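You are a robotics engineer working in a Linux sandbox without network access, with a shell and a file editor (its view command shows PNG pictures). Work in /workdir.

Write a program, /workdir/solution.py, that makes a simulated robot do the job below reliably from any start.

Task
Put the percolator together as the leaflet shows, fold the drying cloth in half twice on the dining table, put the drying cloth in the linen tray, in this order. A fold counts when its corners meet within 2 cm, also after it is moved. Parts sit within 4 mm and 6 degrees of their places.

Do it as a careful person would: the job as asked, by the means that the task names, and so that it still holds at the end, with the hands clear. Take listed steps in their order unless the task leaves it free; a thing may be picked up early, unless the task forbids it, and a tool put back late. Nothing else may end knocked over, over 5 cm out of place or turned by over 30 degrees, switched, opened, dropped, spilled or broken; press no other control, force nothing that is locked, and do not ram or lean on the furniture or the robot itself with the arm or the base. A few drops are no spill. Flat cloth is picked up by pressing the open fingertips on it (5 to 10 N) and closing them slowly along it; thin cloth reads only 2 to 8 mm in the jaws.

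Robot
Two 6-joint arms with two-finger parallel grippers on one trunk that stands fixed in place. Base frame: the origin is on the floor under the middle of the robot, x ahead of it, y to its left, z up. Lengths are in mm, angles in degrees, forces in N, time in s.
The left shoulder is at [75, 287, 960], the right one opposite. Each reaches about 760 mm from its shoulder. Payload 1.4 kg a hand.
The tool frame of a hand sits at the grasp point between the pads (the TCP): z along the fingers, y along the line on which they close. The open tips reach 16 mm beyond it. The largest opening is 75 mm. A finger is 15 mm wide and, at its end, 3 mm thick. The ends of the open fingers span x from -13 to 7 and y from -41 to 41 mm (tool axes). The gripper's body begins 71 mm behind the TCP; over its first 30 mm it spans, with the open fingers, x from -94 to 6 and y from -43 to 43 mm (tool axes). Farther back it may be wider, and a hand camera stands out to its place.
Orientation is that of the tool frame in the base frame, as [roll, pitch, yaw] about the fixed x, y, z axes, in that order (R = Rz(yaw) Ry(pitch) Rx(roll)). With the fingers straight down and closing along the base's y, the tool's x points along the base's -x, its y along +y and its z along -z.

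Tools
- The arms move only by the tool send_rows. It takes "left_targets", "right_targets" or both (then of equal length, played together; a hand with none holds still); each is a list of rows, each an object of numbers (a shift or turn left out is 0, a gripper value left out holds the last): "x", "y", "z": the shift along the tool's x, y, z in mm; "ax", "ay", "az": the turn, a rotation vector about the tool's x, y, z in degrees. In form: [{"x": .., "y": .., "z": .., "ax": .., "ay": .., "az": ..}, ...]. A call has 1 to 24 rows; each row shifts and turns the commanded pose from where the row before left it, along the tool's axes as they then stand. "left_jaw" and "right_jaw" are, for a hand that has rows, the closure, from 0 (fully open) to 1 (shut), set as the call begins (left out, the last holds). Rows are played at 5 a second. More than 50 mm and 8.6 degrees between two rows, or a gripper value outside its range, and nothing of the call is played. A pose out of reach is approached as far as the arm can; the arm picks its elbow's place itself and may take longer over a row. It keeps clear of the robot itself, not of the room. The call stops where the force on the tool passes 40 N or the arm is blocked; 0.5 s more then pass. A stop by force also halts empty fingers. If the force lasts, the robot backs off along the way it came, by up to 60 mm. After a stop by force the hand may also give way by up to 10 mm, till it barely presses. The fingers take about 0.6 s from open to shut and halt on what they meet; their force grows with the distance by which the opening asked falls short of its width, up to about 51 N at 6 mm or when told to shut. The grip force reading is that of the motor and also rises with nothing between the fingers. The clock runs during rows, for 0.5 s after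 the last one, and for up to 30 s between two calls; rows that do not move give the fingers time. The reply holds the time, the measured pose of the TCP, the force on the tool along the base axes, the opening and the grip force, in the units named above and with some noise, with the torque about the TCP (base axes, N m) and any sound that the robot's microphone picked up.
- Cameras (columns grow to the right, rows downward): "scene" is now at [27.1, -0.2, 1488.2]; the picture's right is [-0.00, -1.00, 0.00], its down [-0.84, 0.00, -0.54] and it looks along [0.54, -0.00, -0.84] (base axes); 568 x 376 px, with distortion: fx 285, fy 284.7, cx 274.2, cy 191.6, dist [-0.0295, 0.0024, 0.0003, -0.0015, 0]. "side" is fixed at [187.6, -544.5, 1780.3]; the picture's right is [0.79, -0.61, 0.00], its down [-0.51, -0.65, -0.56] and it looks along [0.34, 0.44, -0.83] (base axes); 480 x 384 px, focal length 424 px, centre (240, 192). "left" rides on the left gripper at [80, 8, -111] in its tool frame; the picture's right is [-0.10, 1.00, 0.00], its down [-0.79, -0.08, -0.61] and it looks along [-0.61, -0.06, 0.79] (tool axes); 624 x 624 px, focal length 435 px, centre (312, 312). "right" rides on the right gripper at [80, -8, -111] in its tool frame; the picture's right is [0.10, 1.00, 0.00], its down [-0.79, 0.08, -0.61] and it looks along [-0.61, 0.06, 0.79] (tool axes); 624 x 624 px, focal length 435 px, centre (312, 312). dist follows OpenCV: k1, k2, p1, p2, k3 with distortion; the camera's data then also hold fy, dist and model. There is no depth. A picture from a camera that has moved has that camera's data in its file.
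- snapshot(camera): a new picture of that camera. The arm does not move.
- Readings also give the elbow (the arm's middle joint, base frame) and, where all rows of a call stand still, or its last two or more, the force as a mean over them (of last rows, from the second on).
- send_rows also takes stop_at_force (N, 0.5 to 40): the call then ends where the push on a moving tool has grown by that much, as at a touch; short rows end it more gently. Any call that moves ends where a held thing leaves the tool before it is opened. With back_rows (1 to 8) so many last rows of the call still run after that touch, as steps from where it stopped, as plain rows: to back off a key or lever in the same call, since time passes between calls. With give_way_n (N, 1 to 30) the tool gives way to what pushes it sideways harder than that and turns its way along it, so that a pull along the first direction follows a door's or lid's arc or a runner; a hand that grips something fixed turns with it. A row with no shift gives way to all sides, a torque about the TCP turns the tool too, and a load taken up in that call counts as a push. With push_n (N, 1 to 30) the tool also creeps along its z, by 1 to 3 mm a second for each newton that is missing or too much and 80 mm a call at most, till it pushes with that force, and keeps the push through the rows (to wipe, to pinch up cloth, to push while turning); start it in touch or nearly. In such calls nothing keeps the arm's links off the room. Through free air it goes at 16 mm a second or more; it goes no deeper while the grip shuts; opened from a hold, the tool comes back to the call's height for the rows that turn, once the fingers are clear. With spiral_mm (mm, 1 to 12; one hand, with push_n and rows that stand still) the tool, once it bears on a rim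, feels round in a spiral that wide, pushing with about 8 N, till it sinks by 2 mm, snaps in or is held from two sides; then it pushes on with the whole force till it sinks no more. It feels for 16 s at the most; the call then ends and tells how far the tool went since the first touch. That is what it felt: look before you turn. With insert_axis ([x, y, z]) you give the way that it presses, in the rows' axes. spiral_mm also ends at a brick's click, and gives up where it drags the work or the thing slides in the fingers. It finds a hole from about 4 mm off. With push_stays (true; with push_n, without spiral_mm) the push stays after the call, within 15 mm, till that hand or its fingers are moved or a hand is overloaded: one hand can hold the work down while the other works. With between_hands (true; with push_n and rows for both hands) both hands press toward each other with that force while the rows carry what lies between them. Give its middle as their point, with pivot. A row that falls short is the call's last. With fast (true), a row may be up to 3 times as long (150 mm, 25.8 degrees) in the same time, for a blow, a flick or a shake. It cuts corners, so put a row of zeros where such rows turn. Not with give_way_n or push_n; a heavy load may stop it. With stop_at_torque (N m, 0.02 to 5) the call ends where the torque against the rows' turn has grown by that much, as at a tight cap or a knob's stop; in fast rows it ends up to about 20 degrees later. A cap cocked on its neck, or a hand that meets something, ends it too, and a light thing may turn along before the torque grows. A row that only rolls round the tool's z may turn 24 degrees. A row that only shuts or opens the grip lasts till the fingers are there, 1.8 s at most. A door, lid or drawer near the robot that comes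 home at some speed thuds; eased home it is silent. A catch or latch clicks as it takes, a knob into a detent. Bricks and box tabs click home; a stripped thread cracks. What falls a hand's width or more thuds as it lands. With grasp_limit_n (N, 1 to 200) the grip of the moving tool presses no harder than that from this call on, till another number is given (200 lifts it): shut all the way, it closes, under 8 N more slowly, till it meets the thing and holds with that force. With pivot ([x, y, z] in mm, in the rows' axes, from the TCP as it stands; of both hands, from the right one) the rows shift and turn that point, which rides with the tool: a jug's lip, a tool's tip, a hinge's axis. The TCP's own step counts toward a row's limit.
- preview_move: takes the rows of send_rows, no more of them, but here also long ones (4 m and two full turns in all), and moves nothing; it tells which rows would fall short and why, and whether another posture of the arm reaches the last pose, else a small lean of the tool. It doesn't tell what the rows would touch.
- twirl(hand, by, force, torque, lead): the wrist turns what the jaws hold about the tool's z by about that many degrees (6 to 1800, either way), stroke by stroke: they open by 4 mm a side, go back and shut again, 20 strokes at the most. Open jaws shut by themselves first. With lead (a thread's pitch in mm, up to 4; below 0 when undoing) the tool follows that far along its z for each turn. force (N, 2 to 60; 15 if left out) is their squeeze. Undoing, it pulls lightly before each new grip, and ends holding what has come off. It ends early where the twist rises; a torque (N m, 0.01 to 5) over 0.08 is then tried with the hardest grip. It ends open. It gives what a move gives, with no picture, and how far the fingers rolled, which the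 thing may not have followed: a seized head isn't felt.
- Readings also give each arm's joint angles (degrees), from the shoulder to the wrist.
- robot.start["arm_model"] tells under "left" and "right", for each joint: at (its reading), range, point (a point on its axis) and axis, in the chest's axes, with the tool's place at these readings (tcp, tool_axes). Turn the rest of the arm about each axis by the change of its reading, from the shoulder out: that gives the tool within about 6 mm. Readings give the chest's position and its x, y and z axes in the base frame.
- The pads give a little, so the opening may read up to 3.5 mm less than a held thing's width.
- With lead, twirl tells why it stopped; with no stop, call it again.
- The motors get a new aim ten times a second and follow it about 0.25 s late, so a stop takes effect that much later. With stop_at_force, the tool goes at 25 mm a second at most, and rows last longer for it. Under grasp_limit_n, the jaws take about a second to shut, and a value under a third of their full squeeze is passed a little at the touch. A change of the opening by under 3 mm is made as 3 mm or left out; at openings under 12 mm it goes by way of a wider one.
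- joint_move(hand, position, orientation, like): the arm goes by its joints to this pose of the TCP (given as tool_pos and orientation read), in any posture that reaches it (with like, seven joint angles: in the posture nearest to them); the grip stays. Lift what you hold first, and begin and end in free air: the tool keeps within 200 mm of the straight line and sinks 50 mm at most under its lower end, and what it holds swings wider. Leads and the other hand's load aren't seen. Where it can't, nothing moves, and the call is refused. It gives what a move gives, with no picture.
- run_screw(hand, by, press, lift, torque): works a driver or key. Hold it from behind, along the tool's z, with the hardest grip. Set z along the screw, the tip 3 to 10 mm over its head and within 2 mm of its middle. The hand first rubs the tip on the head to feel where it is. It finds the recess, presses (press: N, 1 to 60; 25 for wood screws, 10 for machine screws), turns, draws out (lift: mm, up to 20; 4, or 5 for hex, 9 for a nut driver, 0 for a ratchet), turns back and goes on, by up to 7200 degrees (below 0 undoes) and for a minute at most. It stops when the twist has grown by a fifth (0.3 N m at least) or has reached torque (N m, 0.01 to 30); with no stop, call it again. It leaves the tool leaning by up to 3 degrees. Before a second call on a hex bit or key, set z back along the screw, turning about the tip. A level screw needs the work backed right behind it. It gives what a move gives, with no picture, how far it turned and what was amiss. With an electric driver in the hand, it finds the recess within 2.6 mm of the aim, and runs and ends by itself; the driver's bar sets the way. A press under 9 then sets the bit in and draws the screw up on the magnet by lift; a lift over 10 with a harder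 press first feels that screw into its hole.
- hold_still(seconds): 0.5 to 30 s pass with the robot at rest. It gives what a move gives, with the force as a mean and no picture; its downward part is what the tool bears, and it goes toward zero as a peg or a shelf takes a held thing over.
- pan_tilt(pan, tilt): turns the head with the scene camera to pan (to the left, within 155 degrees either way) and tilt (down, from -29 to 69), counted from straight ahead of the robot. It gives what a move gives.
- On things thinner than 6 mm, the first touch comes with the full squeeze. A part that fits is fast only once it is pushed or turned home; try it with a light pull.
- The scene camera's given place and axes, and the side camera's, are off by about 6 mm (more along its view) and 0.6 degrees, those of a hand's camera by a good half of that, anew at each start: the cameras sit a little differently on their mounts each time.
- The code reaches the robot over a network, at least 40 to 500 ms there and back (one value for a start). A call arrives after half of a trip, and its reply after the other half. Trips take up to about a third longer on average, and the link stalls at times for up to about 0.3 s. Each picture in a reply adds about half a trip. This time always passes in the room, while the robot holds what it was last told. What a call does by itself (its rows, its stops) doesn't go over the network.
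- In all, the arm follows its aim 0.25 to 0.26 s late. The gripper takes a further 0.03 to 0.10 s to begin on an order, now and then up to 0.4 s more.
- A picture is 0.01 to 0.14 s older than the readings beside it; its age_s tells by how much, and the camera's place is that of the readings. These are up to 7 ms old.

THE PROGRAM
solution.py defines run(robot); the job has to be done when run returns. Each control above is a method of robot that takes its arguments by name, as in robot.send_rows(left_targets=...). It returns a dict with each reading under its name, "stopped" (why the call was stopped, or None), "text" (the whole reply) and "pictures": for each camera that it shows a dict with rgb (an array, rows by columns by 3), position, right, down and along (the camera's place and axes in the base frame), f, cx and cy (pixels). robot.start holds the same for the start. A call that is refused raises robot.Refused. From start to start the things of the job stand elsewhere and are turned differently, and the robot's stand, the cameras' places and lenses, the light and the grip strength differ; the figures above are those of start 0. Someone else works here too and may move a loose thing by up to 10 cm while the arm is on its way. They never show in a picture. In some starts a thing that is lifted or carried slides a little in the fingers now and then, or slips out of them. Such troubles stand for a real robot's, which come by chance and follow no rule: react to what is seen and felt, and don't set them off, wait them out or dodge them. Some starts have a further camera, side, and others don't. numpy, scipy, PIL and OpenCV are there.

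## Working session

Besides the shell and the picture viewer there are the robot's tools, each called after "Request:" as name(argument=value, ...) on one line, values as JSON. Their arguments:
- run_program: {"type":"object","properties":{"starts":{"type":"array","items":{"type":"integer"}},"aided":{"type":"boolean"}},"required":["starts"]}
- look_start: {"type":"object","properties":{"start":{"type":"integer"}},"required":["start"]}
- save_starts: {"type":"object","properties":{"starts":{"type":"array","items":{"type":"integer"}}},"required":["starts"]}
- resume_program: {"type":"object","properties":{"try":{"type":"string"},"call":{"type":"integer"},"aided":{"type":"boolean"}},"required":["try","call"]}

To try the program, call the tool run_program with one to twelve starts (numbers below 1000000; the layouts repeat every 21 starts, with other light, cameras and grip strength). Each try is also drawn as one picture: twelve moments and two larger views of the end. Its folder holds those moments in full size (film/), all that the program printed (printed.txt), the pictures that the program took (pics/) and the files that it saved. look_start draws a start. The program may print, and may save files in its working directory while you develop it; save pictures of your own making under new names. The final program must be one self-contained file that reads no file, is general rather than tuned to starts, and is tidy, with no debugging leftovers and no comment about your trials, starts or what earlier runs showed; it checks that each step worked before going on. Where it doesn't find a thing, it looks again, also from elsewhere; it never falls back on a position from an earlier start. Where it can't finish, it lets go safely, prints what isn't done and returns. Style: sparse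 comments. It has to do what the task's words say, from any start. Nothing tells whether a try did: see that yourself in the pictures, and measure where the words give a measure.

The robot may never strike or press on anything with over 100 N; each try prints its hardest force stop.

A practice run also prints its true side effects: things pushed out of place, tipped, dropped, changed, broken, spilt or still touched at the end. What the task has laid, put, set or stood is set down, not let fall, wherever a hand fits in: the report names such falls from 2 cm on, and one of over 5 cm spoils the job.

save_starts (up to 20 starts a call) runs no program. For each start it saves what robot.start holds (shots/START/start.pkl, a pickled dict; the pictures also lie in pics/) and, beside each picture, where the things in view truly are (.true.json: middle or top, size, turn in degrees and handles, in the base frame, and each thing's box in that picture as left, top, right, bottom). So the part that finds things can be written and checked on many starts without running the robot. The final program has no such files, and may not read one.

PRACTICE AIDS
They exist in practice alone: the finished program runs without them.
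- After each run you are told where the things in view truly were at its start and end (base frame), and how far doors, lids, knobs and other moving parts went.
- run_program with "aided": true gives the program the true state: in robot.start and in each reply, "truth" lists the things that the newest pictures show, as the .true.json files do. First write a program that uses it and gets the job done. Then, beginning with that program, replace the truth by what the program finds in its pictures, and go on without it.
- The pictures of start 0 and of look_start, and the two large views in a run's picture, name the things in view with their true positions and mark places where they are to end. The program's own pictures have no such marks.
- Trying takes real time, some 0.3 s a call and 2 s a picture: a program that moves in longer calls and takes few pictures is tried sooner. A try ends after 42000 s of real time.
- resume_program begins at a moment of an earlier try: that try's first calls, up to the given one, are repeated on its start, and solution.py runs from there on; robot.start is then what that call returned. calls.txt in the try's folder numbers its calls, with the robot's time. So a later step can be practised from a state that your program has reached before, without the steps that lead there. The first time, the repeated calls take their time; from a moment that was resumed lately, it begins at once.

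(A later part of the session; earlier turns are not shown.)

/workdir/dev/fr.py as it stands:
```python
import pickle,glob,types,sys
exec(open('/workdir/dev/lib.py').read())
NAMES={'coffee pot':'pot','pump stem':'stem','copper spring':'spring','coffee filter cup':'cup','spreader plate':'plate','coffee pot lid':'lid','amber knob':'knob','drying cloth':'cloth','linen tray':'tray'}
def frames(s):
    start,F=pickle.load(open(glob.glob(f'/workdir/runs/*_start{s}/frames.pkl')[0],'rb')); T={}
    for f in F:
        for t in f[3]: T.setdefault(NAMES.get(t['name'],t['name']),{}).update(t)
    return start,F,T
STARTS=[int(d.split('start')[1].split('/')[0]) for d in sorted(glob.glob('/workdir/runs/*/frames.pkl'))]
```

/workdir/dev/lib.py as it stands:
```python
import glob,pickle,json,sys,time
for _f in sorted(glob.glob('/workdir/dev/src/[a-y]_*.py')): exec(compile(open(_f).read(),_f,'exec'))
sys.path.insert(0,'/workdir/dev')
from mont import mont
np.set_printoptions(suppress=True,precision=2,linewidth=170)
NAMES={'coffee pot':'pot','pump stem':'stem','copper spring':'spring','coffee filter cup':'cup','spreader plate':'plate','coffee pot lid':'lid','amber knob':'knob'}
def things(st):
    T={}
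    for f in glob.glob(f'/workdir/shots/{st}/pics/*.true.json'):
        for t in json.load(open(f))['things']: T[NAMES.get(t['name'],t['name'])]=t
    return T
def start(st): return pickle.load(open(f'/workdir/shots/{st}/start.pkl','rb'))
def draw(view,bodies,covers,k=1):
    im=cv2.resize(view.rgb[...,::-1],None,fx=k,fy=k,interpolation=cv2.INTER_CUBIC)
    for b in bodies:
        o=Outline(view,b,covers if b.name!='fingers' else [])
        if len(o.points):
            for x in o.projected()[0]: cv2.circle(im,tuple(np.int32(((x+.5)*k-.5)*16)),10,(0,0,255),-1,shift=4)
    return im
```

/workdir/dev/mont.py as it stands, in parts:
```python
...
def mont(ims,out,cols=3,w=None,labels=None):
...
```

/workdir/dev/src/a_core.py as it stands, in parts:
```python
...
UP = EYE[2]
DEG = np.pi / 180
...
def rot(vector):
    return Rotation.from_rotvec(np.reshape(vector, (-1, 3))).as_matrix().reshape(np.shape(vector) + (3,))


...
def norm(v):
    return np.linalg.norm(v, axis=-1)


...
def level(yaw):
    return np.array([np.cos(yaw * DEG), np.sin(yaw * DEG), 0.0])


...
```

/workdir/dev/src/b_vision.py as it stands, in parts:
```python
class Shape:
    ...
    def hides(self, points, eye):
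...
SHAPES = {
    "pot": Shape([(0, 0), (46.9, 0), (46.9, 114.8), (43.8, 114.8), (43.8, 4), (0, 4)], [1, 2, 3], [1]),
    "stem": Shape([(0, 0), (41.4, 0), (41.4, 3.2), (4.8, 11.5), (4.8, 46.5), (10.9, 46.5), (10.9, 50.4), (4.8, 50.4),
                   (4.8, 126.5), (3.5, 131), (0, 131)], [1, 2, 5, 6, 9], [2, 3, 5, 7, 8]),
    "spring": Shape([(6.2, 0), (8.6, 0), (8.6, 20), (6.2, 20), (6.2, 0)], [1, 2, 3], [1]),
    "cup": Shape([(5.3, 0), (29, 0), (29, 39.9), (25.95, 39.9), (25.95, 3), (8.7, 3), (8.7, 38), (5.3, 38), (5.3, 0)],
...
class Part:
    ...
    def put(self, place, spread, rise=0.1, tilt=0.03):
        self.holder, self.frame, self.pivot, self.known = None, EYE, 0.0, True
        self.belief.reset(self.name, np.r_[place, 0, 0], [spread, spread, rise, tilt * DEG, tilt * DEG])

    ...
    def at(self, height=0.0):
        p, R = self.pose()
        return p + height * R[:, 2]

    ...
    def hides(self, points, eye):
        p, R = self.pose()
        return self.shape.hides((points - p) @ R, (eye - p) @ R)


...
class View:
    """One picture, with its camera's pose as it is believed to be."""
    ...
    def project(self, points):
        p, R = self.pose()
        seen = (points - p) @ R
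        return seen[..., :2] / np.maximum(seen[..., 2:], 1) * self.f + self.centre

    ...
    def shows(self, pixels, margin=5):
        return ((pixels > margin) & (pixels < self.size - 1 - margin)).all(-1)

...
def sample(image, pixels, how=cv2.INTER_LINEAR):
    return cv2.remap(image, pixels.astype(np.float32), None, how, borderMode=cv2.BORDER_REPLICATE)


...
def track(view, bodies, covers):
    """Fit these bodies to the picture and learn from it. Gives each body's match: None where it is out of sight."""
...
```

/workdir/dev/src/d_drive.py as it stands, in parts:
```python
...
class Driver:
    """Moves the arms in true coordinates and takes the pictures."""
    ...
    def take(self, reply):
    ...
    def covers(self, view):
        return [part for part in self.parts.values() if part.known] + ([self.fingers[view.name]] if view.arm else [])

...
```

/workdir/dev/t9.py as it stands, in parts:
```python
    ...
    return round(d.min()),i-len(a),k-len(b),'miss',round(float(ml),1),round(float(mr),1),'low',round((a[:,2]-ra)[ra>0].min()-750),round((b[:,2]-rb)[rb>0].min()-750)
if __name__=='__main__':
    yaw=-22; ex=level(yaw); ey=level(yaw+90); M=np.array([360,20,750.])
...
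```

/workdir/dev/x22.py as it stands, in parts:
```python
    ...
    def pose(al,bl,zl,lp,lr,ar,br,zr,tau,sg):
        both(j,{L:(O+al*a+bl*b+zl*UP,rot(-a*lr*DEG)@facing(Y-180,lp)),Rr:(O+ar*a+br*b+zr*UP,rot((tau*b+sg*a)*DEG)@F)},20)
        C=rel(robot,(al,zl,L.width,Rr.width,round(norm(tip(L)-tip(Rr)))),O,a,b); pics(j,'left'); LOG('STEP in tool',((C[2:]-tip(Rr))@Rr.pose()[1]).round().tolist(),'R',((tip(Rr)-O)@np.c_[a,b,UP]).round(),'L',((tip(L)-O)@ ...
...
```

View /workdir/pics/m.png

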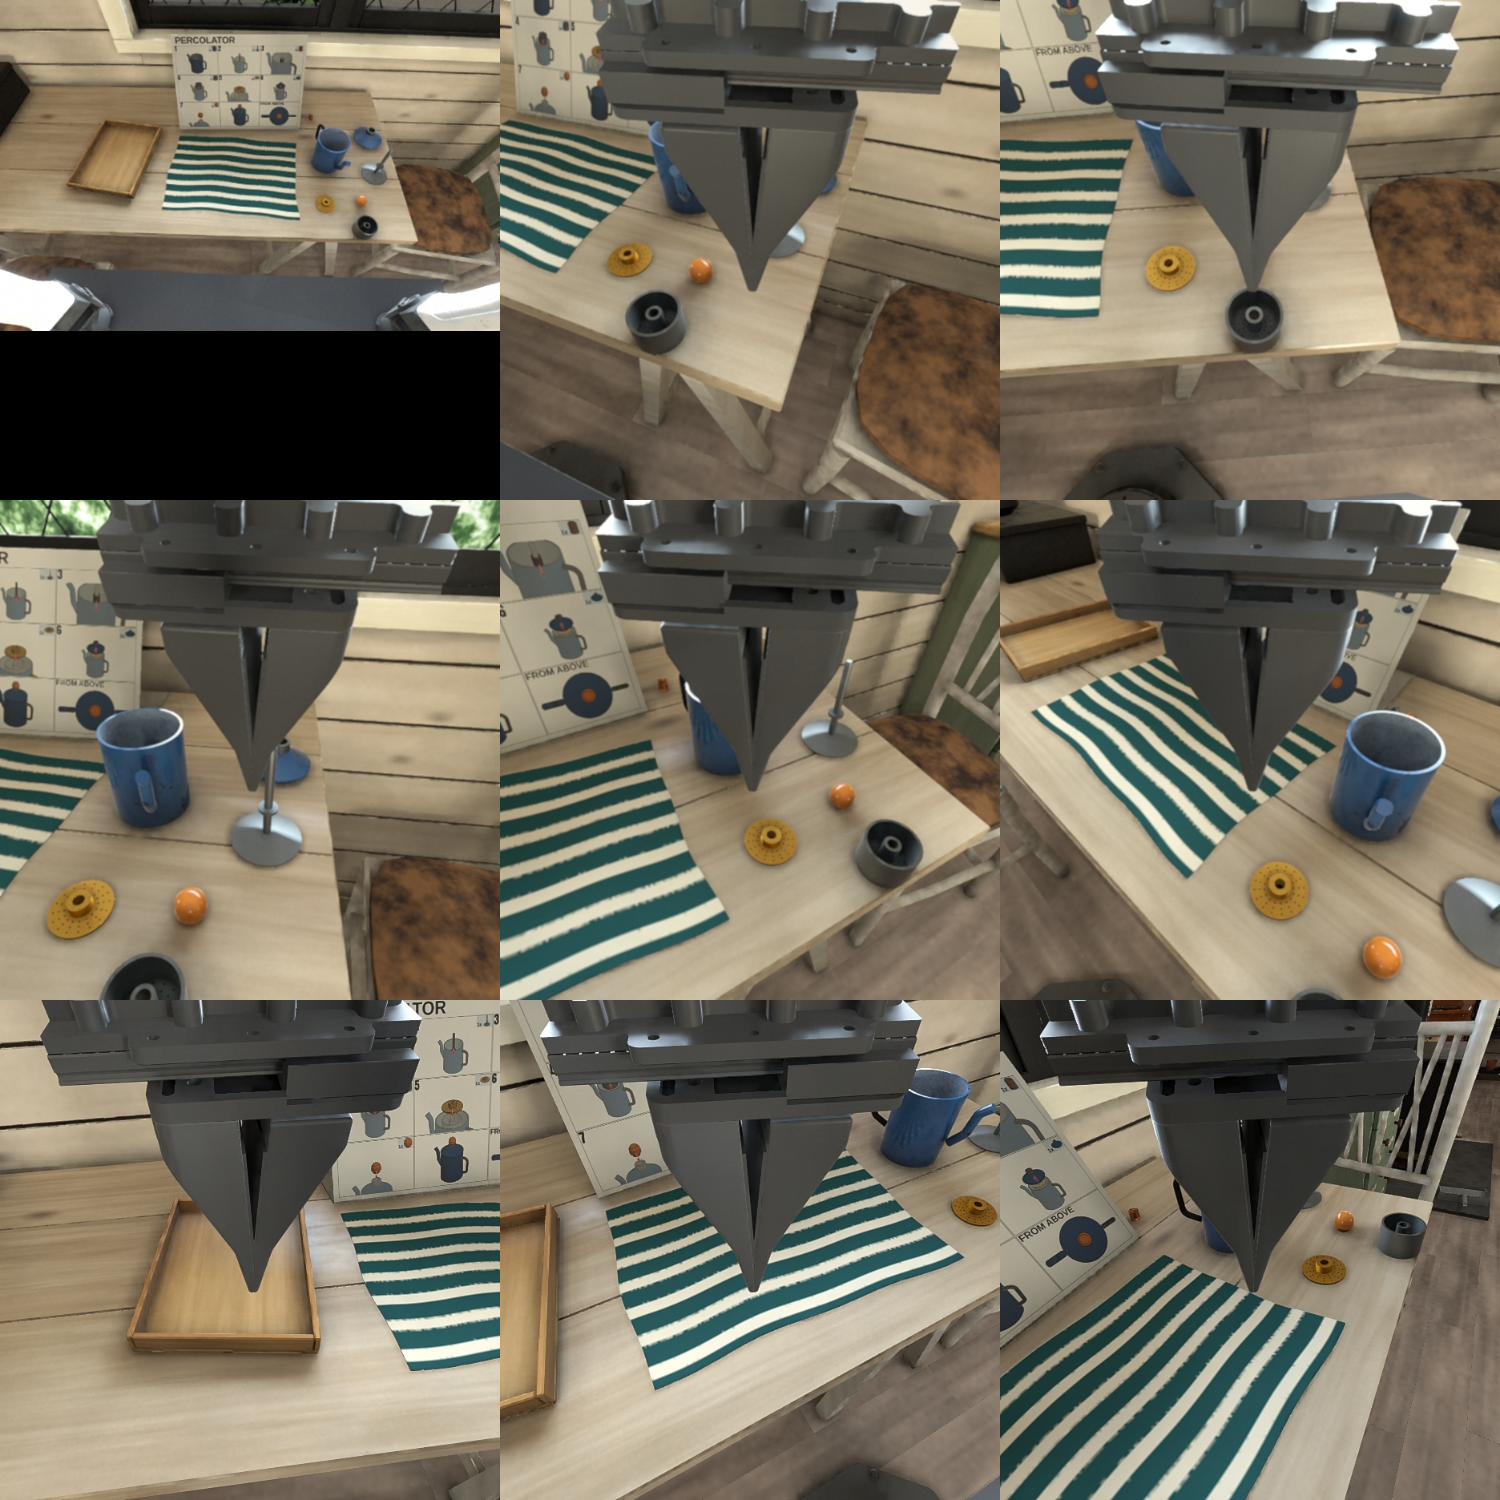

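```bash
cd /workdir/dev && cat > p1.py <<'E'
from fr import *
def skin(shape,n=60):
    sec=shape.section; pts=np.vstack([np.linspace(a,b,int(norm(b-a)*2)+2) for a,b in zip(sec,sec[1:])])
    w=np.cumsum(pts[:,0]); r,z=pts[np.searchsorted(w,(np.arange(n)+.5)/n*w[-1])].T; a=np.arange(n)*2.4
    return np.c_[.85*r*np.cos(a),.85*r*np.sin(a),z]
def tint(rgb):
    c=np.log(cv2.GaussianBlur(rgb,(0,0),.8).astype(np.float32)+8); return np.dstack([c[...,1]-c[...,0],c[...,2]-c[...,1],c.mean(2)])
rows={}
for s in STARTS:
    st,F,T=frames(s); j=Driver(types.SimpleNamespace(start=st)); j.busy=[]
    for n,p in j.parts.items():
        if n in T: p.put(np.r_[T[n]['centre'][:2],750],.7)
    for k in (1,2,3,4,5,6,9,7,8,10,11,0,13,14):
        cam,rep,pic,_=F[k]; j.take(rep); v=View(pic,cam,j.belief,j.arms.get(cam))
        if 1<=k<=6: track(v,[j.fingers[cam]],[]); continue
        ps=[j.parts[n] for n in('pot','lid','cup','plate','stem','knob','spring') if j.parts[n].known]
        m=track(v,ps,j.covers(v)); t=tint(v.rgb)
        print(s,k,' '.join(f'{a}:{b:.2f}' for a,b in m.items() if b is not None))
        for p in ps:
            P=skin(p.shape)+p.at(); ok=v.shows(v.project(P))
            for c in j.covers(v):
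                if c is not p: ok&=~c.hides(P,v.pose()[0])
            if ok.sum()>30: rows.setdefault(p.name+(' S' if k==0 else ''),[]).append(sample(t,v.project(P[ok])[None])[0])
            if ok.sum()>30 and p.name=='plate': rows.setdefault('table'+(' S' if k==0 else ''),[]).append(sample(t,v.project(p.at()+40*np.array([level(a) for a in range(0,360,20)]))[None])[0])
for k in sorted(rows): print(k,len(rows[k]),np.percentile(np.vstack(rows[k]),[5,20,50,80,95],axis=0).T.round(2).tolist())
E
time python3 p1.py; rm -f log.txt
```

```text
42 9 pot:0.69 lid:0.78 cup:0.95 plate:0.94 stem:0.84 knob:0.80
42 7 pot:0.90 cup:0.78 plate:0.85 stem:0.79 knob:0.60
42 8 pot:0.88 cup:0.93 plate:0.89 stem:0.86
42 10 pot:0.79 cup:0.81 plate:0.89 stem:0.81 knob:0.62 spring:0.66
42 11 pot:0.82 lid:0.76 cup:0.99 plate:0.95 stem:0.77 knob:0.87 spring:0.50
42 0 pot:0.75 lid:0.78 cup:0.60 plate:0.94 stem:0.85 knob:0.95 spring:0.60
42 13 pot:0.98 plate:0.94 stem:0.80
42 14 pot:1.00 cup:0.83 plate:0.97 stem:0.77 knob:0.89 spring:0.62
43 9 pot:0.95 cup:0.92 plate:0.94 stem:0.88 knob:0.88
43 7 pot:0.64 cup:0.98 plate:0.92 stem:0.75
43 8 pot:1.00 cup:0.93 plate:0.92 stem:0.90
43 10 pot:0.92 cup:0.97 plate:0.92 stem:0.85 spring:0.82
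43 11 pot:0.99 lid:0.84 cup:0.92 plate:0.95 stem:0.82 spring:0.77
43 0 pot:0.79 lid:0.81 cup:0.76 plate:0.88 stem:0.80 knob:1.00 spring:0.56
43 13 pot:0.94
43 14 lid:0.74 cup:0.82 plate:0.78 stem:0.74 spring:0.59
45 9 pot:0.62 lid:0.87 cup:0.97 stem:0.91
45 7 pot:0.81 cup:0.94 plate:1.00 stem:0.89 knob:0.81 spring:0.75
45 8 pot:0.89 cup:0.82 plate:0.93 stem:0.87 knob:0.93 spring:0.70
45 10 pot:0.89 lid:0.76 cup:0.91 plate:1.00 stem:0.88 knob:0.89 spring:0.83
45 11 pot:0.81 lid:0.85 plate:0.96 stem:0.86 knob:0.71 spring:0.84
45 0 pot:0.67 lid:0.74 cup:0.58 plate:0.82 stem:0.82 knob:0.89 spring:0.84
45 13 pot:0.91 lid:0.67 spring:0.80
45 14 pot:0.76 lid:0.81 cup:0.87 plate:0.90 stem:0.75 knob:0.77 spring:0.69
46 9 pot:0.94 lid:0.78 cup:0.98 stem:0.92 knob:0.84
46 7 pot:0.89 cup:0.96 plate:0.94 spring:0.75
46 8 pot:0.96 cup:0.90 plate:0.86 spring:0.88
46 10 pot:0.90 cup:0.94 plate:0.85 stem:0.89 knob:0.97 spring:0.88
46 11 pot:0.97 lid:0.84 plate:0.91 stem:0.96 knob:0.92
46 0 pot:0.71 lid:0.88 cup:0.50 plate:0.67 stem:0.81 knob:0.83 spring:0.57
46 13 pot:0.94
46 14 pot:0.93 cup:0.95 plate:0.94 knob:1.00 spring:0.72
47 9 pot:0.85 lid:0.92 stem:0.75 spring:0.74
47 7 pot:0.95 cup:0.99 plate:0.89 stem:0.76 spring:0.66
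47 8 pot:0.92 cup:0.97 plate:0.95 knob:1.00 spring:0.83
47 10 pot:0.94 lid:0.85 cup:0.98 plate:0.92 stem:0.96 knob:0.95 spring:0.76
47 11 pot:0.94 lid:0.91 plate:0.89 stem:0.96 knob:0.92
47 0 pot:0.87 lid:0.88 cup:0.78 plate:0.86 stem:0.93 knob:1.00 spring:0.65
47 13 pot:0.93
47 14 pot:0.94 lid:0.89 cup:0.86 plate:0.87 knob:0.97 spring:0.72
50 9 pot:0.94 lid:0.82 cup:0.97 plate:0.90 stem:0.93 knob:0.94 spring:0.74
50 7 pot:0.53 cup:0.96 plate:0.94 stem:0.96 knob:0.98
50 8 cup:0.96 plate:0.92 stem:0.93 knob:0.98
50 10 pot:0.80 cup:0.94 plate:0.84 stem:0.96 knob:0.98
50 11 pot:0.96 plate:0.92 stem:0.91
50 0 pot:0.84 lid:0.90 cup:0.72 plate:0.80 stem:0.82 knob:1.00 spring:0.82
50 13 pot:0.97 plate:1.00 spring:0.76
50 14 pot:0.90 lid:0.96 cup:0.90 plate:0.96 stem:0.31 knob:0.97
53 9 pot:0.84 lid:0.71 stem:0.84
53 7 pot:0.79 cup:0.76 plate:0.74 stem:0.79 knob:0.77
53 8 pot:0.96 cup:0.85 plate:0.88 stem:0.73 knob:0.49
53 10 pot:0.76 plate:0.82 stem:0.72 knob:0.80
53 11 pot:0.84 lid:0.80
53 0 pot:0.85 lid:0.81 cup:0.82 plate:0.64 stem:0.77 knob:1.00 spring:1.00
53 13 pot:1.00
53 14 pot:0.91 cup:0.95 plate:0.92 stem:0.68 knob:0.95
59 9 pot:0.70 lid:0.96 cup:0.89 plate:0.98 stem:0.95 knob:0.94
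59 7 pot:0.79 cup:0.94 plate:0.97 knob:0.91
59 8 pot:0.91 cup:0.96 plate:0.94 knob:0.89
59 10 pot:0.99 cup:0.89 plate:0.95 stem:0.93 knob:0.88 spring:0.73
59 11 pot:0.96 lid:0.90 cup:0.91 plate:0.88 stem:0.95 knob:0.83
59 0 pot:0.91 lid:0.88 cup:0.63 plate:0.93 stem:0.86 knob:1.00 spring:0.66
59 13 pot:0.92 plate:0.75
59 14 cup:0.71 plate:0.93 stem:0.77 knob:0.92
cup 31 [[-0.04, 0.02, 0.09, 0.17, 0.22], [-0.1, -0.05, 0.05, 0.13, 0.18], [3.01, 3.48, 4.15, 4.56, 5.04]]
cup S 8 [[-0.05, 0.02, 0.08, 0.16, 0.24], [-0.1, -0.03, 0.04, 0.12, 0.21], [3.35, 3.72, 4.29, 4.71, 4.99]]
knob 34 [[-0.52, -0.47, -0.41, -0.31, -0.15], [-0.84, -0.77, -0.64, -0.44, -0.16], [4.15, 4.33, 4.65, 5.01, 5.3]]
knob S 8 [[-0.47, -0.42, -0.33, -0.2, -0.12], [-0.65, -0.56, -0.41, -0.25, -0.18], [4.42, 4.56, 4.8, 5.14, 5.37]]
lid 11 [[0.04, 0.11, 0.29, 0.51, 0.58], [0.01, 0.08, 0.32, 0.46, 0.51], [3.91, 4.2, 4.39, 4.68, 5.1]]
lid S 8 [[0.04, 0.13, 0.27, 0.43, 0.53], [0.02, 0.13, 0.29, 0.41, 0.48], [4.11, 4.34, 4.56, 4.82, 5.02]]
plate 42 [[-0.38, -0.29, -0.21, -0.13, -0.09], [-1.18, -0.86, -0.72, -0.62, -0.51], [3.49, 4.15, 4.55, 4.84, 5.2]]
plate S 8 [[-0.31, -0.27, -0.06, -0.02, -0.0], [-0.83, -0.71, -0.5, -0.24, -0.15], [4.41, 4.63, 5.19, 5.39, 5.47]]
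pot 35 [[0.1, 0.16, 0.25, 0.36, 0.55], [0.11, 0.18, 0.26, 0.35, 0.43], [3.64, 3.97, 4.21, 4.46, 4.81]]
pot S 8 [[0.09, 0.13, 0.2, 0.27, 0.35], [0.11, 0.15, 0.22, 0.28, 0.37], [3.83, 4.06, 4.31, 4.55, 4.83]]
spring 22 [[-0.57, -0.49, -0.4, -0.28, -0.15], [-0.7, -0.59, -0.45, -0.29, -0.15], [3.62, 3.97, 4.29, 4.66, 5.08]]
spring S 8 [[-0.44, -0.37, -0.22, -0.13, -0.06], [-0.5, -0.36, -0.21, -0.1, -0.02], [4.06, 4.25, 4.55, 4.94, 5.14]]
stem 23 [[0.01, 0.05, 0.13, 0.15, 0.17], [-0.05, 0.01, 0.07, 0.13, 0.15], [4.07, 4.37, 4.82, 5.25, 5.43]]
stem S 8 [[-0.02, 0.02, 0.1, 0.14, 0.16], [-0.05, 0.0, 0.05, 0.12, 0.15], [4.34, 4.61, 5.02, 5.32, 5.49]]
table 42 [[-0.12, -0.09, 0.0, 0.02, 0.03], [-0.21, -0.15, -0.06, -0.01, 0.02], [4.52, 4.94, 5.14, 5.27, 5.38]]
table S 8 [[-0.14, -0.09, 0.01, 0.03, 0.04], [-0.18, -0.15, -0.01, 0.01, 0.04], [4.7, 4.93, 5.29, 5.46, 5.5]]
real	0m16.900s
user	0m31.185s
sys	0m0.405s
```

```bash
cd /workdir/dev && cat > p2.py <<'E'
from fr import *
def calibrated(s):
    st,F,T=frames(s); j=Driver(types.SimpleNamespace(start=st)); j.busy=[]
    for n,p in j.parts.items():
        if n in T: p.put(np.r_[T[n]['centre'][:2],750],.7)
    def view(k):
        cam,rep,pic,_=F[k]; j.take(rep); return View(pic,cam,j.belief,j.arms.get(cam))
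    for k in (1,2,3,4,5,6,9,7,8,10,11,0,13,14):
        v=view(k)
        if 1<=k<=6: track(v,[j.fingers[v.name]],[]); continue
        track(v,[j.parts[n] for n in('pot','lid','cup','plate','stem','knob','spring') if j.parts[n].known],j.covers(v))
    return j,view,T
if __name__=='__main__':
  ims=[]
  for s in (42,45,59):
    j,view,T=calibrated(s); print({k:{a:b for a,b in t.items() if a not in('box','name')} for k,t in T.items() if k not in SHAPES and k!='cloth'})
    for k in (0,12):
        v=view(k); t=T['tray']; c=np.r_[t['top'][:2],780]; R=rot(UP*(t['yaw']+90)*DEG)
        g=np.stack(np.meshgrid(np.arange(160,-160,-.5),np.arange(190,-190,-.5)),-1); P=c+g[...,1:]*R[:,0]+g[...,:1]*R[:,1]
        im=sample(v.rgb,v.project(P),cv2.INTER_CUBIC)[...,::-1].copy()
        for a,b in((105,135),(97,127)): 
            for x in(-1,1):
                for y in(-1,1): cv2.circle(im,(320+2*a*x,380+2*b*y),2,(0,0,255),-1)
        ims.append(im)
  mont(ims,'/workdir/pics/m.png',3,520)
E
python3 p2.py; grep -h -i "leaflet" ../runs/087_start42/*.txt | head; ls ../runs/087_start42
```

```text
{'dining table': {'top': [571.0, 30.0, 750.0], 'size': [900.0, 520.0], 'yaw': -90.0}, 'tray': {'top': [539.0, 421.0, 757.0], 'size': [194.0, 254.0], 'yaw': -98.0, 'centre': [539.0, 421.0, 765.0], 'tilt': 0, 'foot_top_z': [750.0, 780.0]}, 'leaflet': {'centre': [771.0, 33.0, 883.0], 'size': [420.0, 193.0, 265.0], 'yaw': -88.0, 'tilt': 0, 'foot_top_z': [750.0, 1015.0]}}
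{'dining table': {'top': [521.0, 80.0, 750.0], 'size': [900.0, 520.0], 'yaw': -90.0}, 'tray': {'top': [541.0, 474.0, 757.0], 'size': [194.0, 254.0], 'yaw': -89.0, 'centre': [541.0, 474.0, 765.0], 'tilt': 0, 'foot_top_z': [750.0, 780.0]}, 'leaflet': {'centre': [714.0, 36.0, 883.0], 'size': [420.0, 193.0, 265.0], 'yaw': -88.0, 'tilt': 0, 'foot_top_z': [750.0, 1015.0]}}
{'dining table': {'top': [571.0, 30.0, 750.0], 'size': [900.0, 520.0], 'yaw': -90.0}, 'tray': {'top': [508.0, 390.0, 757.0], 'size': [210.0, 270.0, 30.0], 'yaw': -96.0, 'centre': [508.0, 390.0, 765.0], 'tilt': 0, 'foot_top_z': [750.0, 780.0]}}
calls.txt
film
film.png
frames.pkl
log.txt
pics
printed.txt
solution.py
```

View /workdir/pics/m.png

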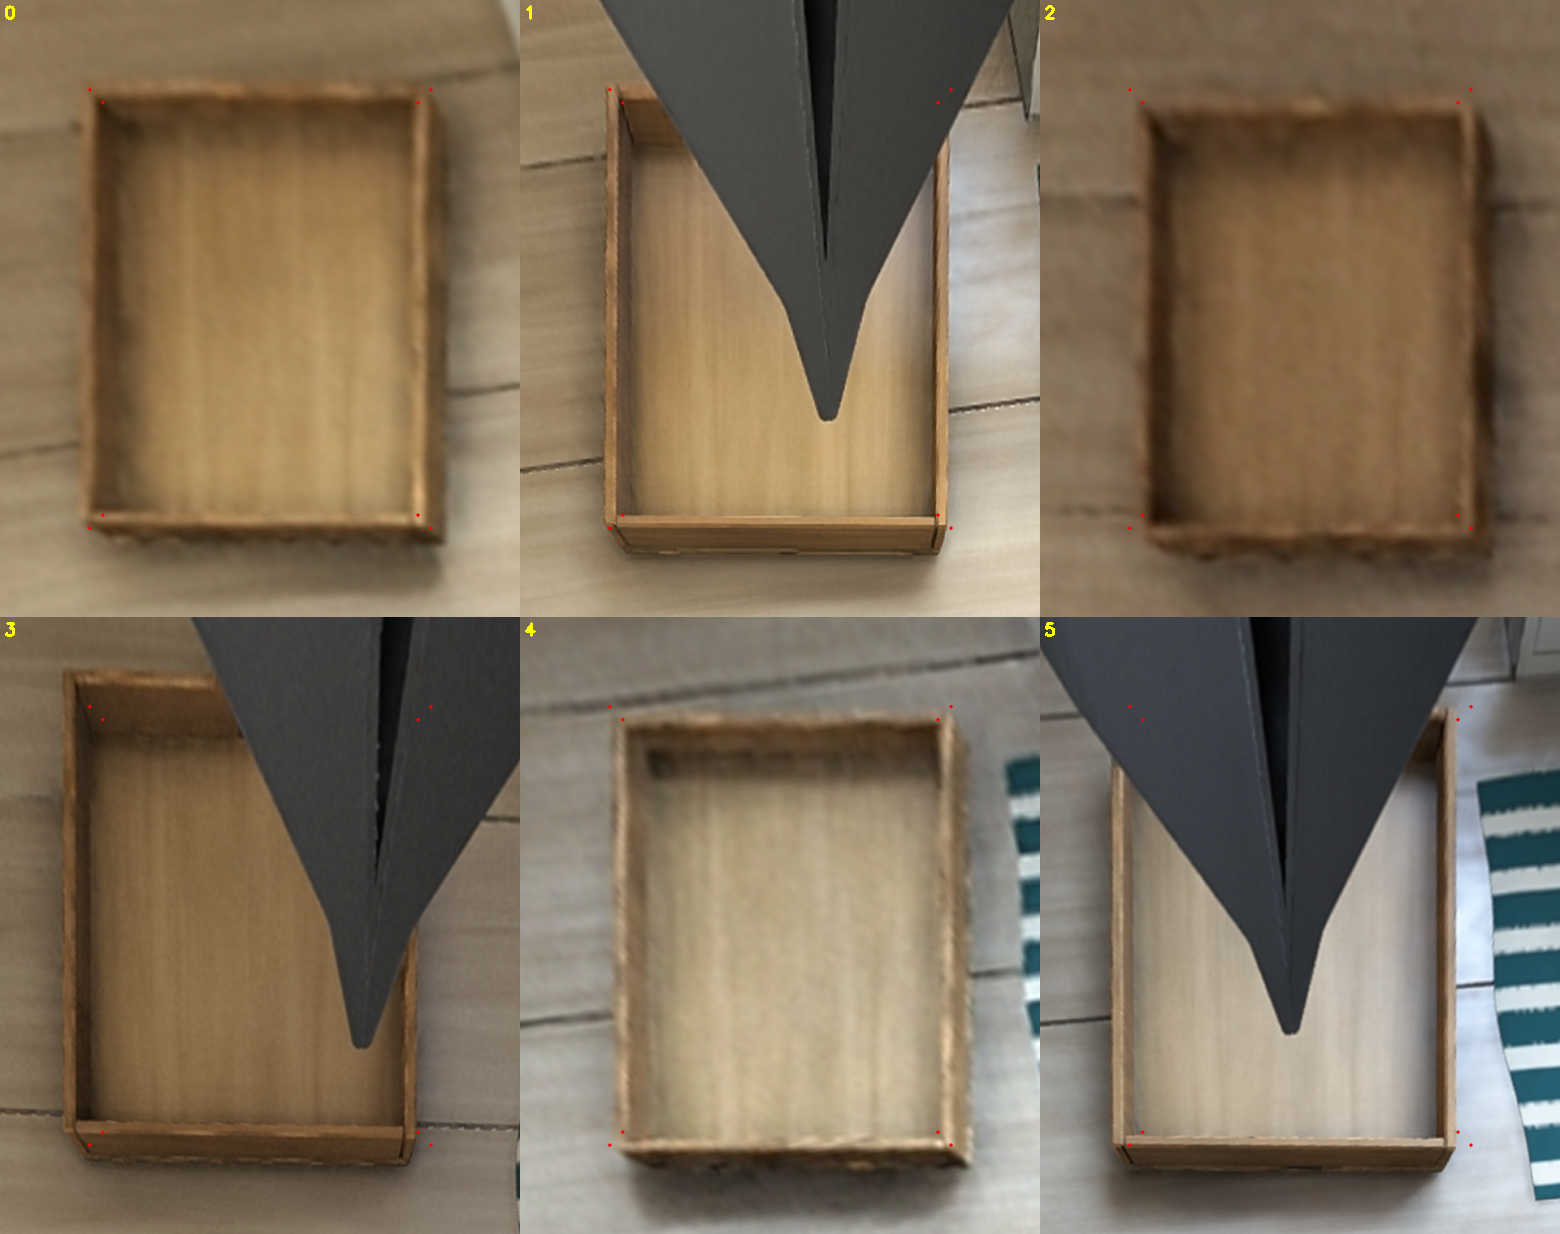

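```bash
cd /workdir/dev && cat > p3.py <<'E'
from p2 import *
ims=[]
for s in STARTS[:5]:
    j,view,T=calibrated(s)
    if 'leaflet' not in T: continue
    t=T['leaflet']; print(s,t['centre'],t['yaw'],T['dining table'])
    for k in (0,11):
        v=view(k); R=rot(UP*(t['yaw']+90)*DEG); c=np.r_[t['centre'][:2],750]-96.5*R[:,0]; up=R@[np.sin(31*DEG),0,np.cos(31*DEG)]
        g=np.stack(np.meshgrid(np.arange(260,-260,-1),np.arange(350,-50,-1)),-1); P=c+g[...,1:]*up+g[...,:1]*R[:,1]
        im=sample(v.rgb,v.project(P),cv2.INTER_CUBIC)[...,::-1].copy()
        for x in(-210,210):
                for y in(0,300): cv2.circle(im,(260+x,350-y),2,(0,0,255),-1)
        if k==0 or s==42: ims.append(im)
mont(ims,'/workdir/pics/m.png',3)
E
python3 p3.py
```

```text
42 [771.0, 33.0, 883.0] -88.0 {'name': 'dining table', 'top': [571.0, 30.0, 750.0], 'size': [900.0, 520.0], 'yaw': -90.0}
45 [714.0, 36.0, 883.0] -88.0 {'name': 'dining table', 'top': [521.0, 80.0, 750.0], 'size': [900.0, 520.0], 'yaw': -90.0}
46 [721.0, 28.0, 883.0] -87.0 {'name': 'dining table', 'top': [521.0, 30.0, 750.0], 'size': [900.0, 520.0], 'yaw': -90.0}
47 [699.0, 131.0, 883.0] -89.0 {'name': 'dining table', 'top': [521.0, 80.0, 750.0], 'size': [900.0, 520.0], 'yaw': -90.0}
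```

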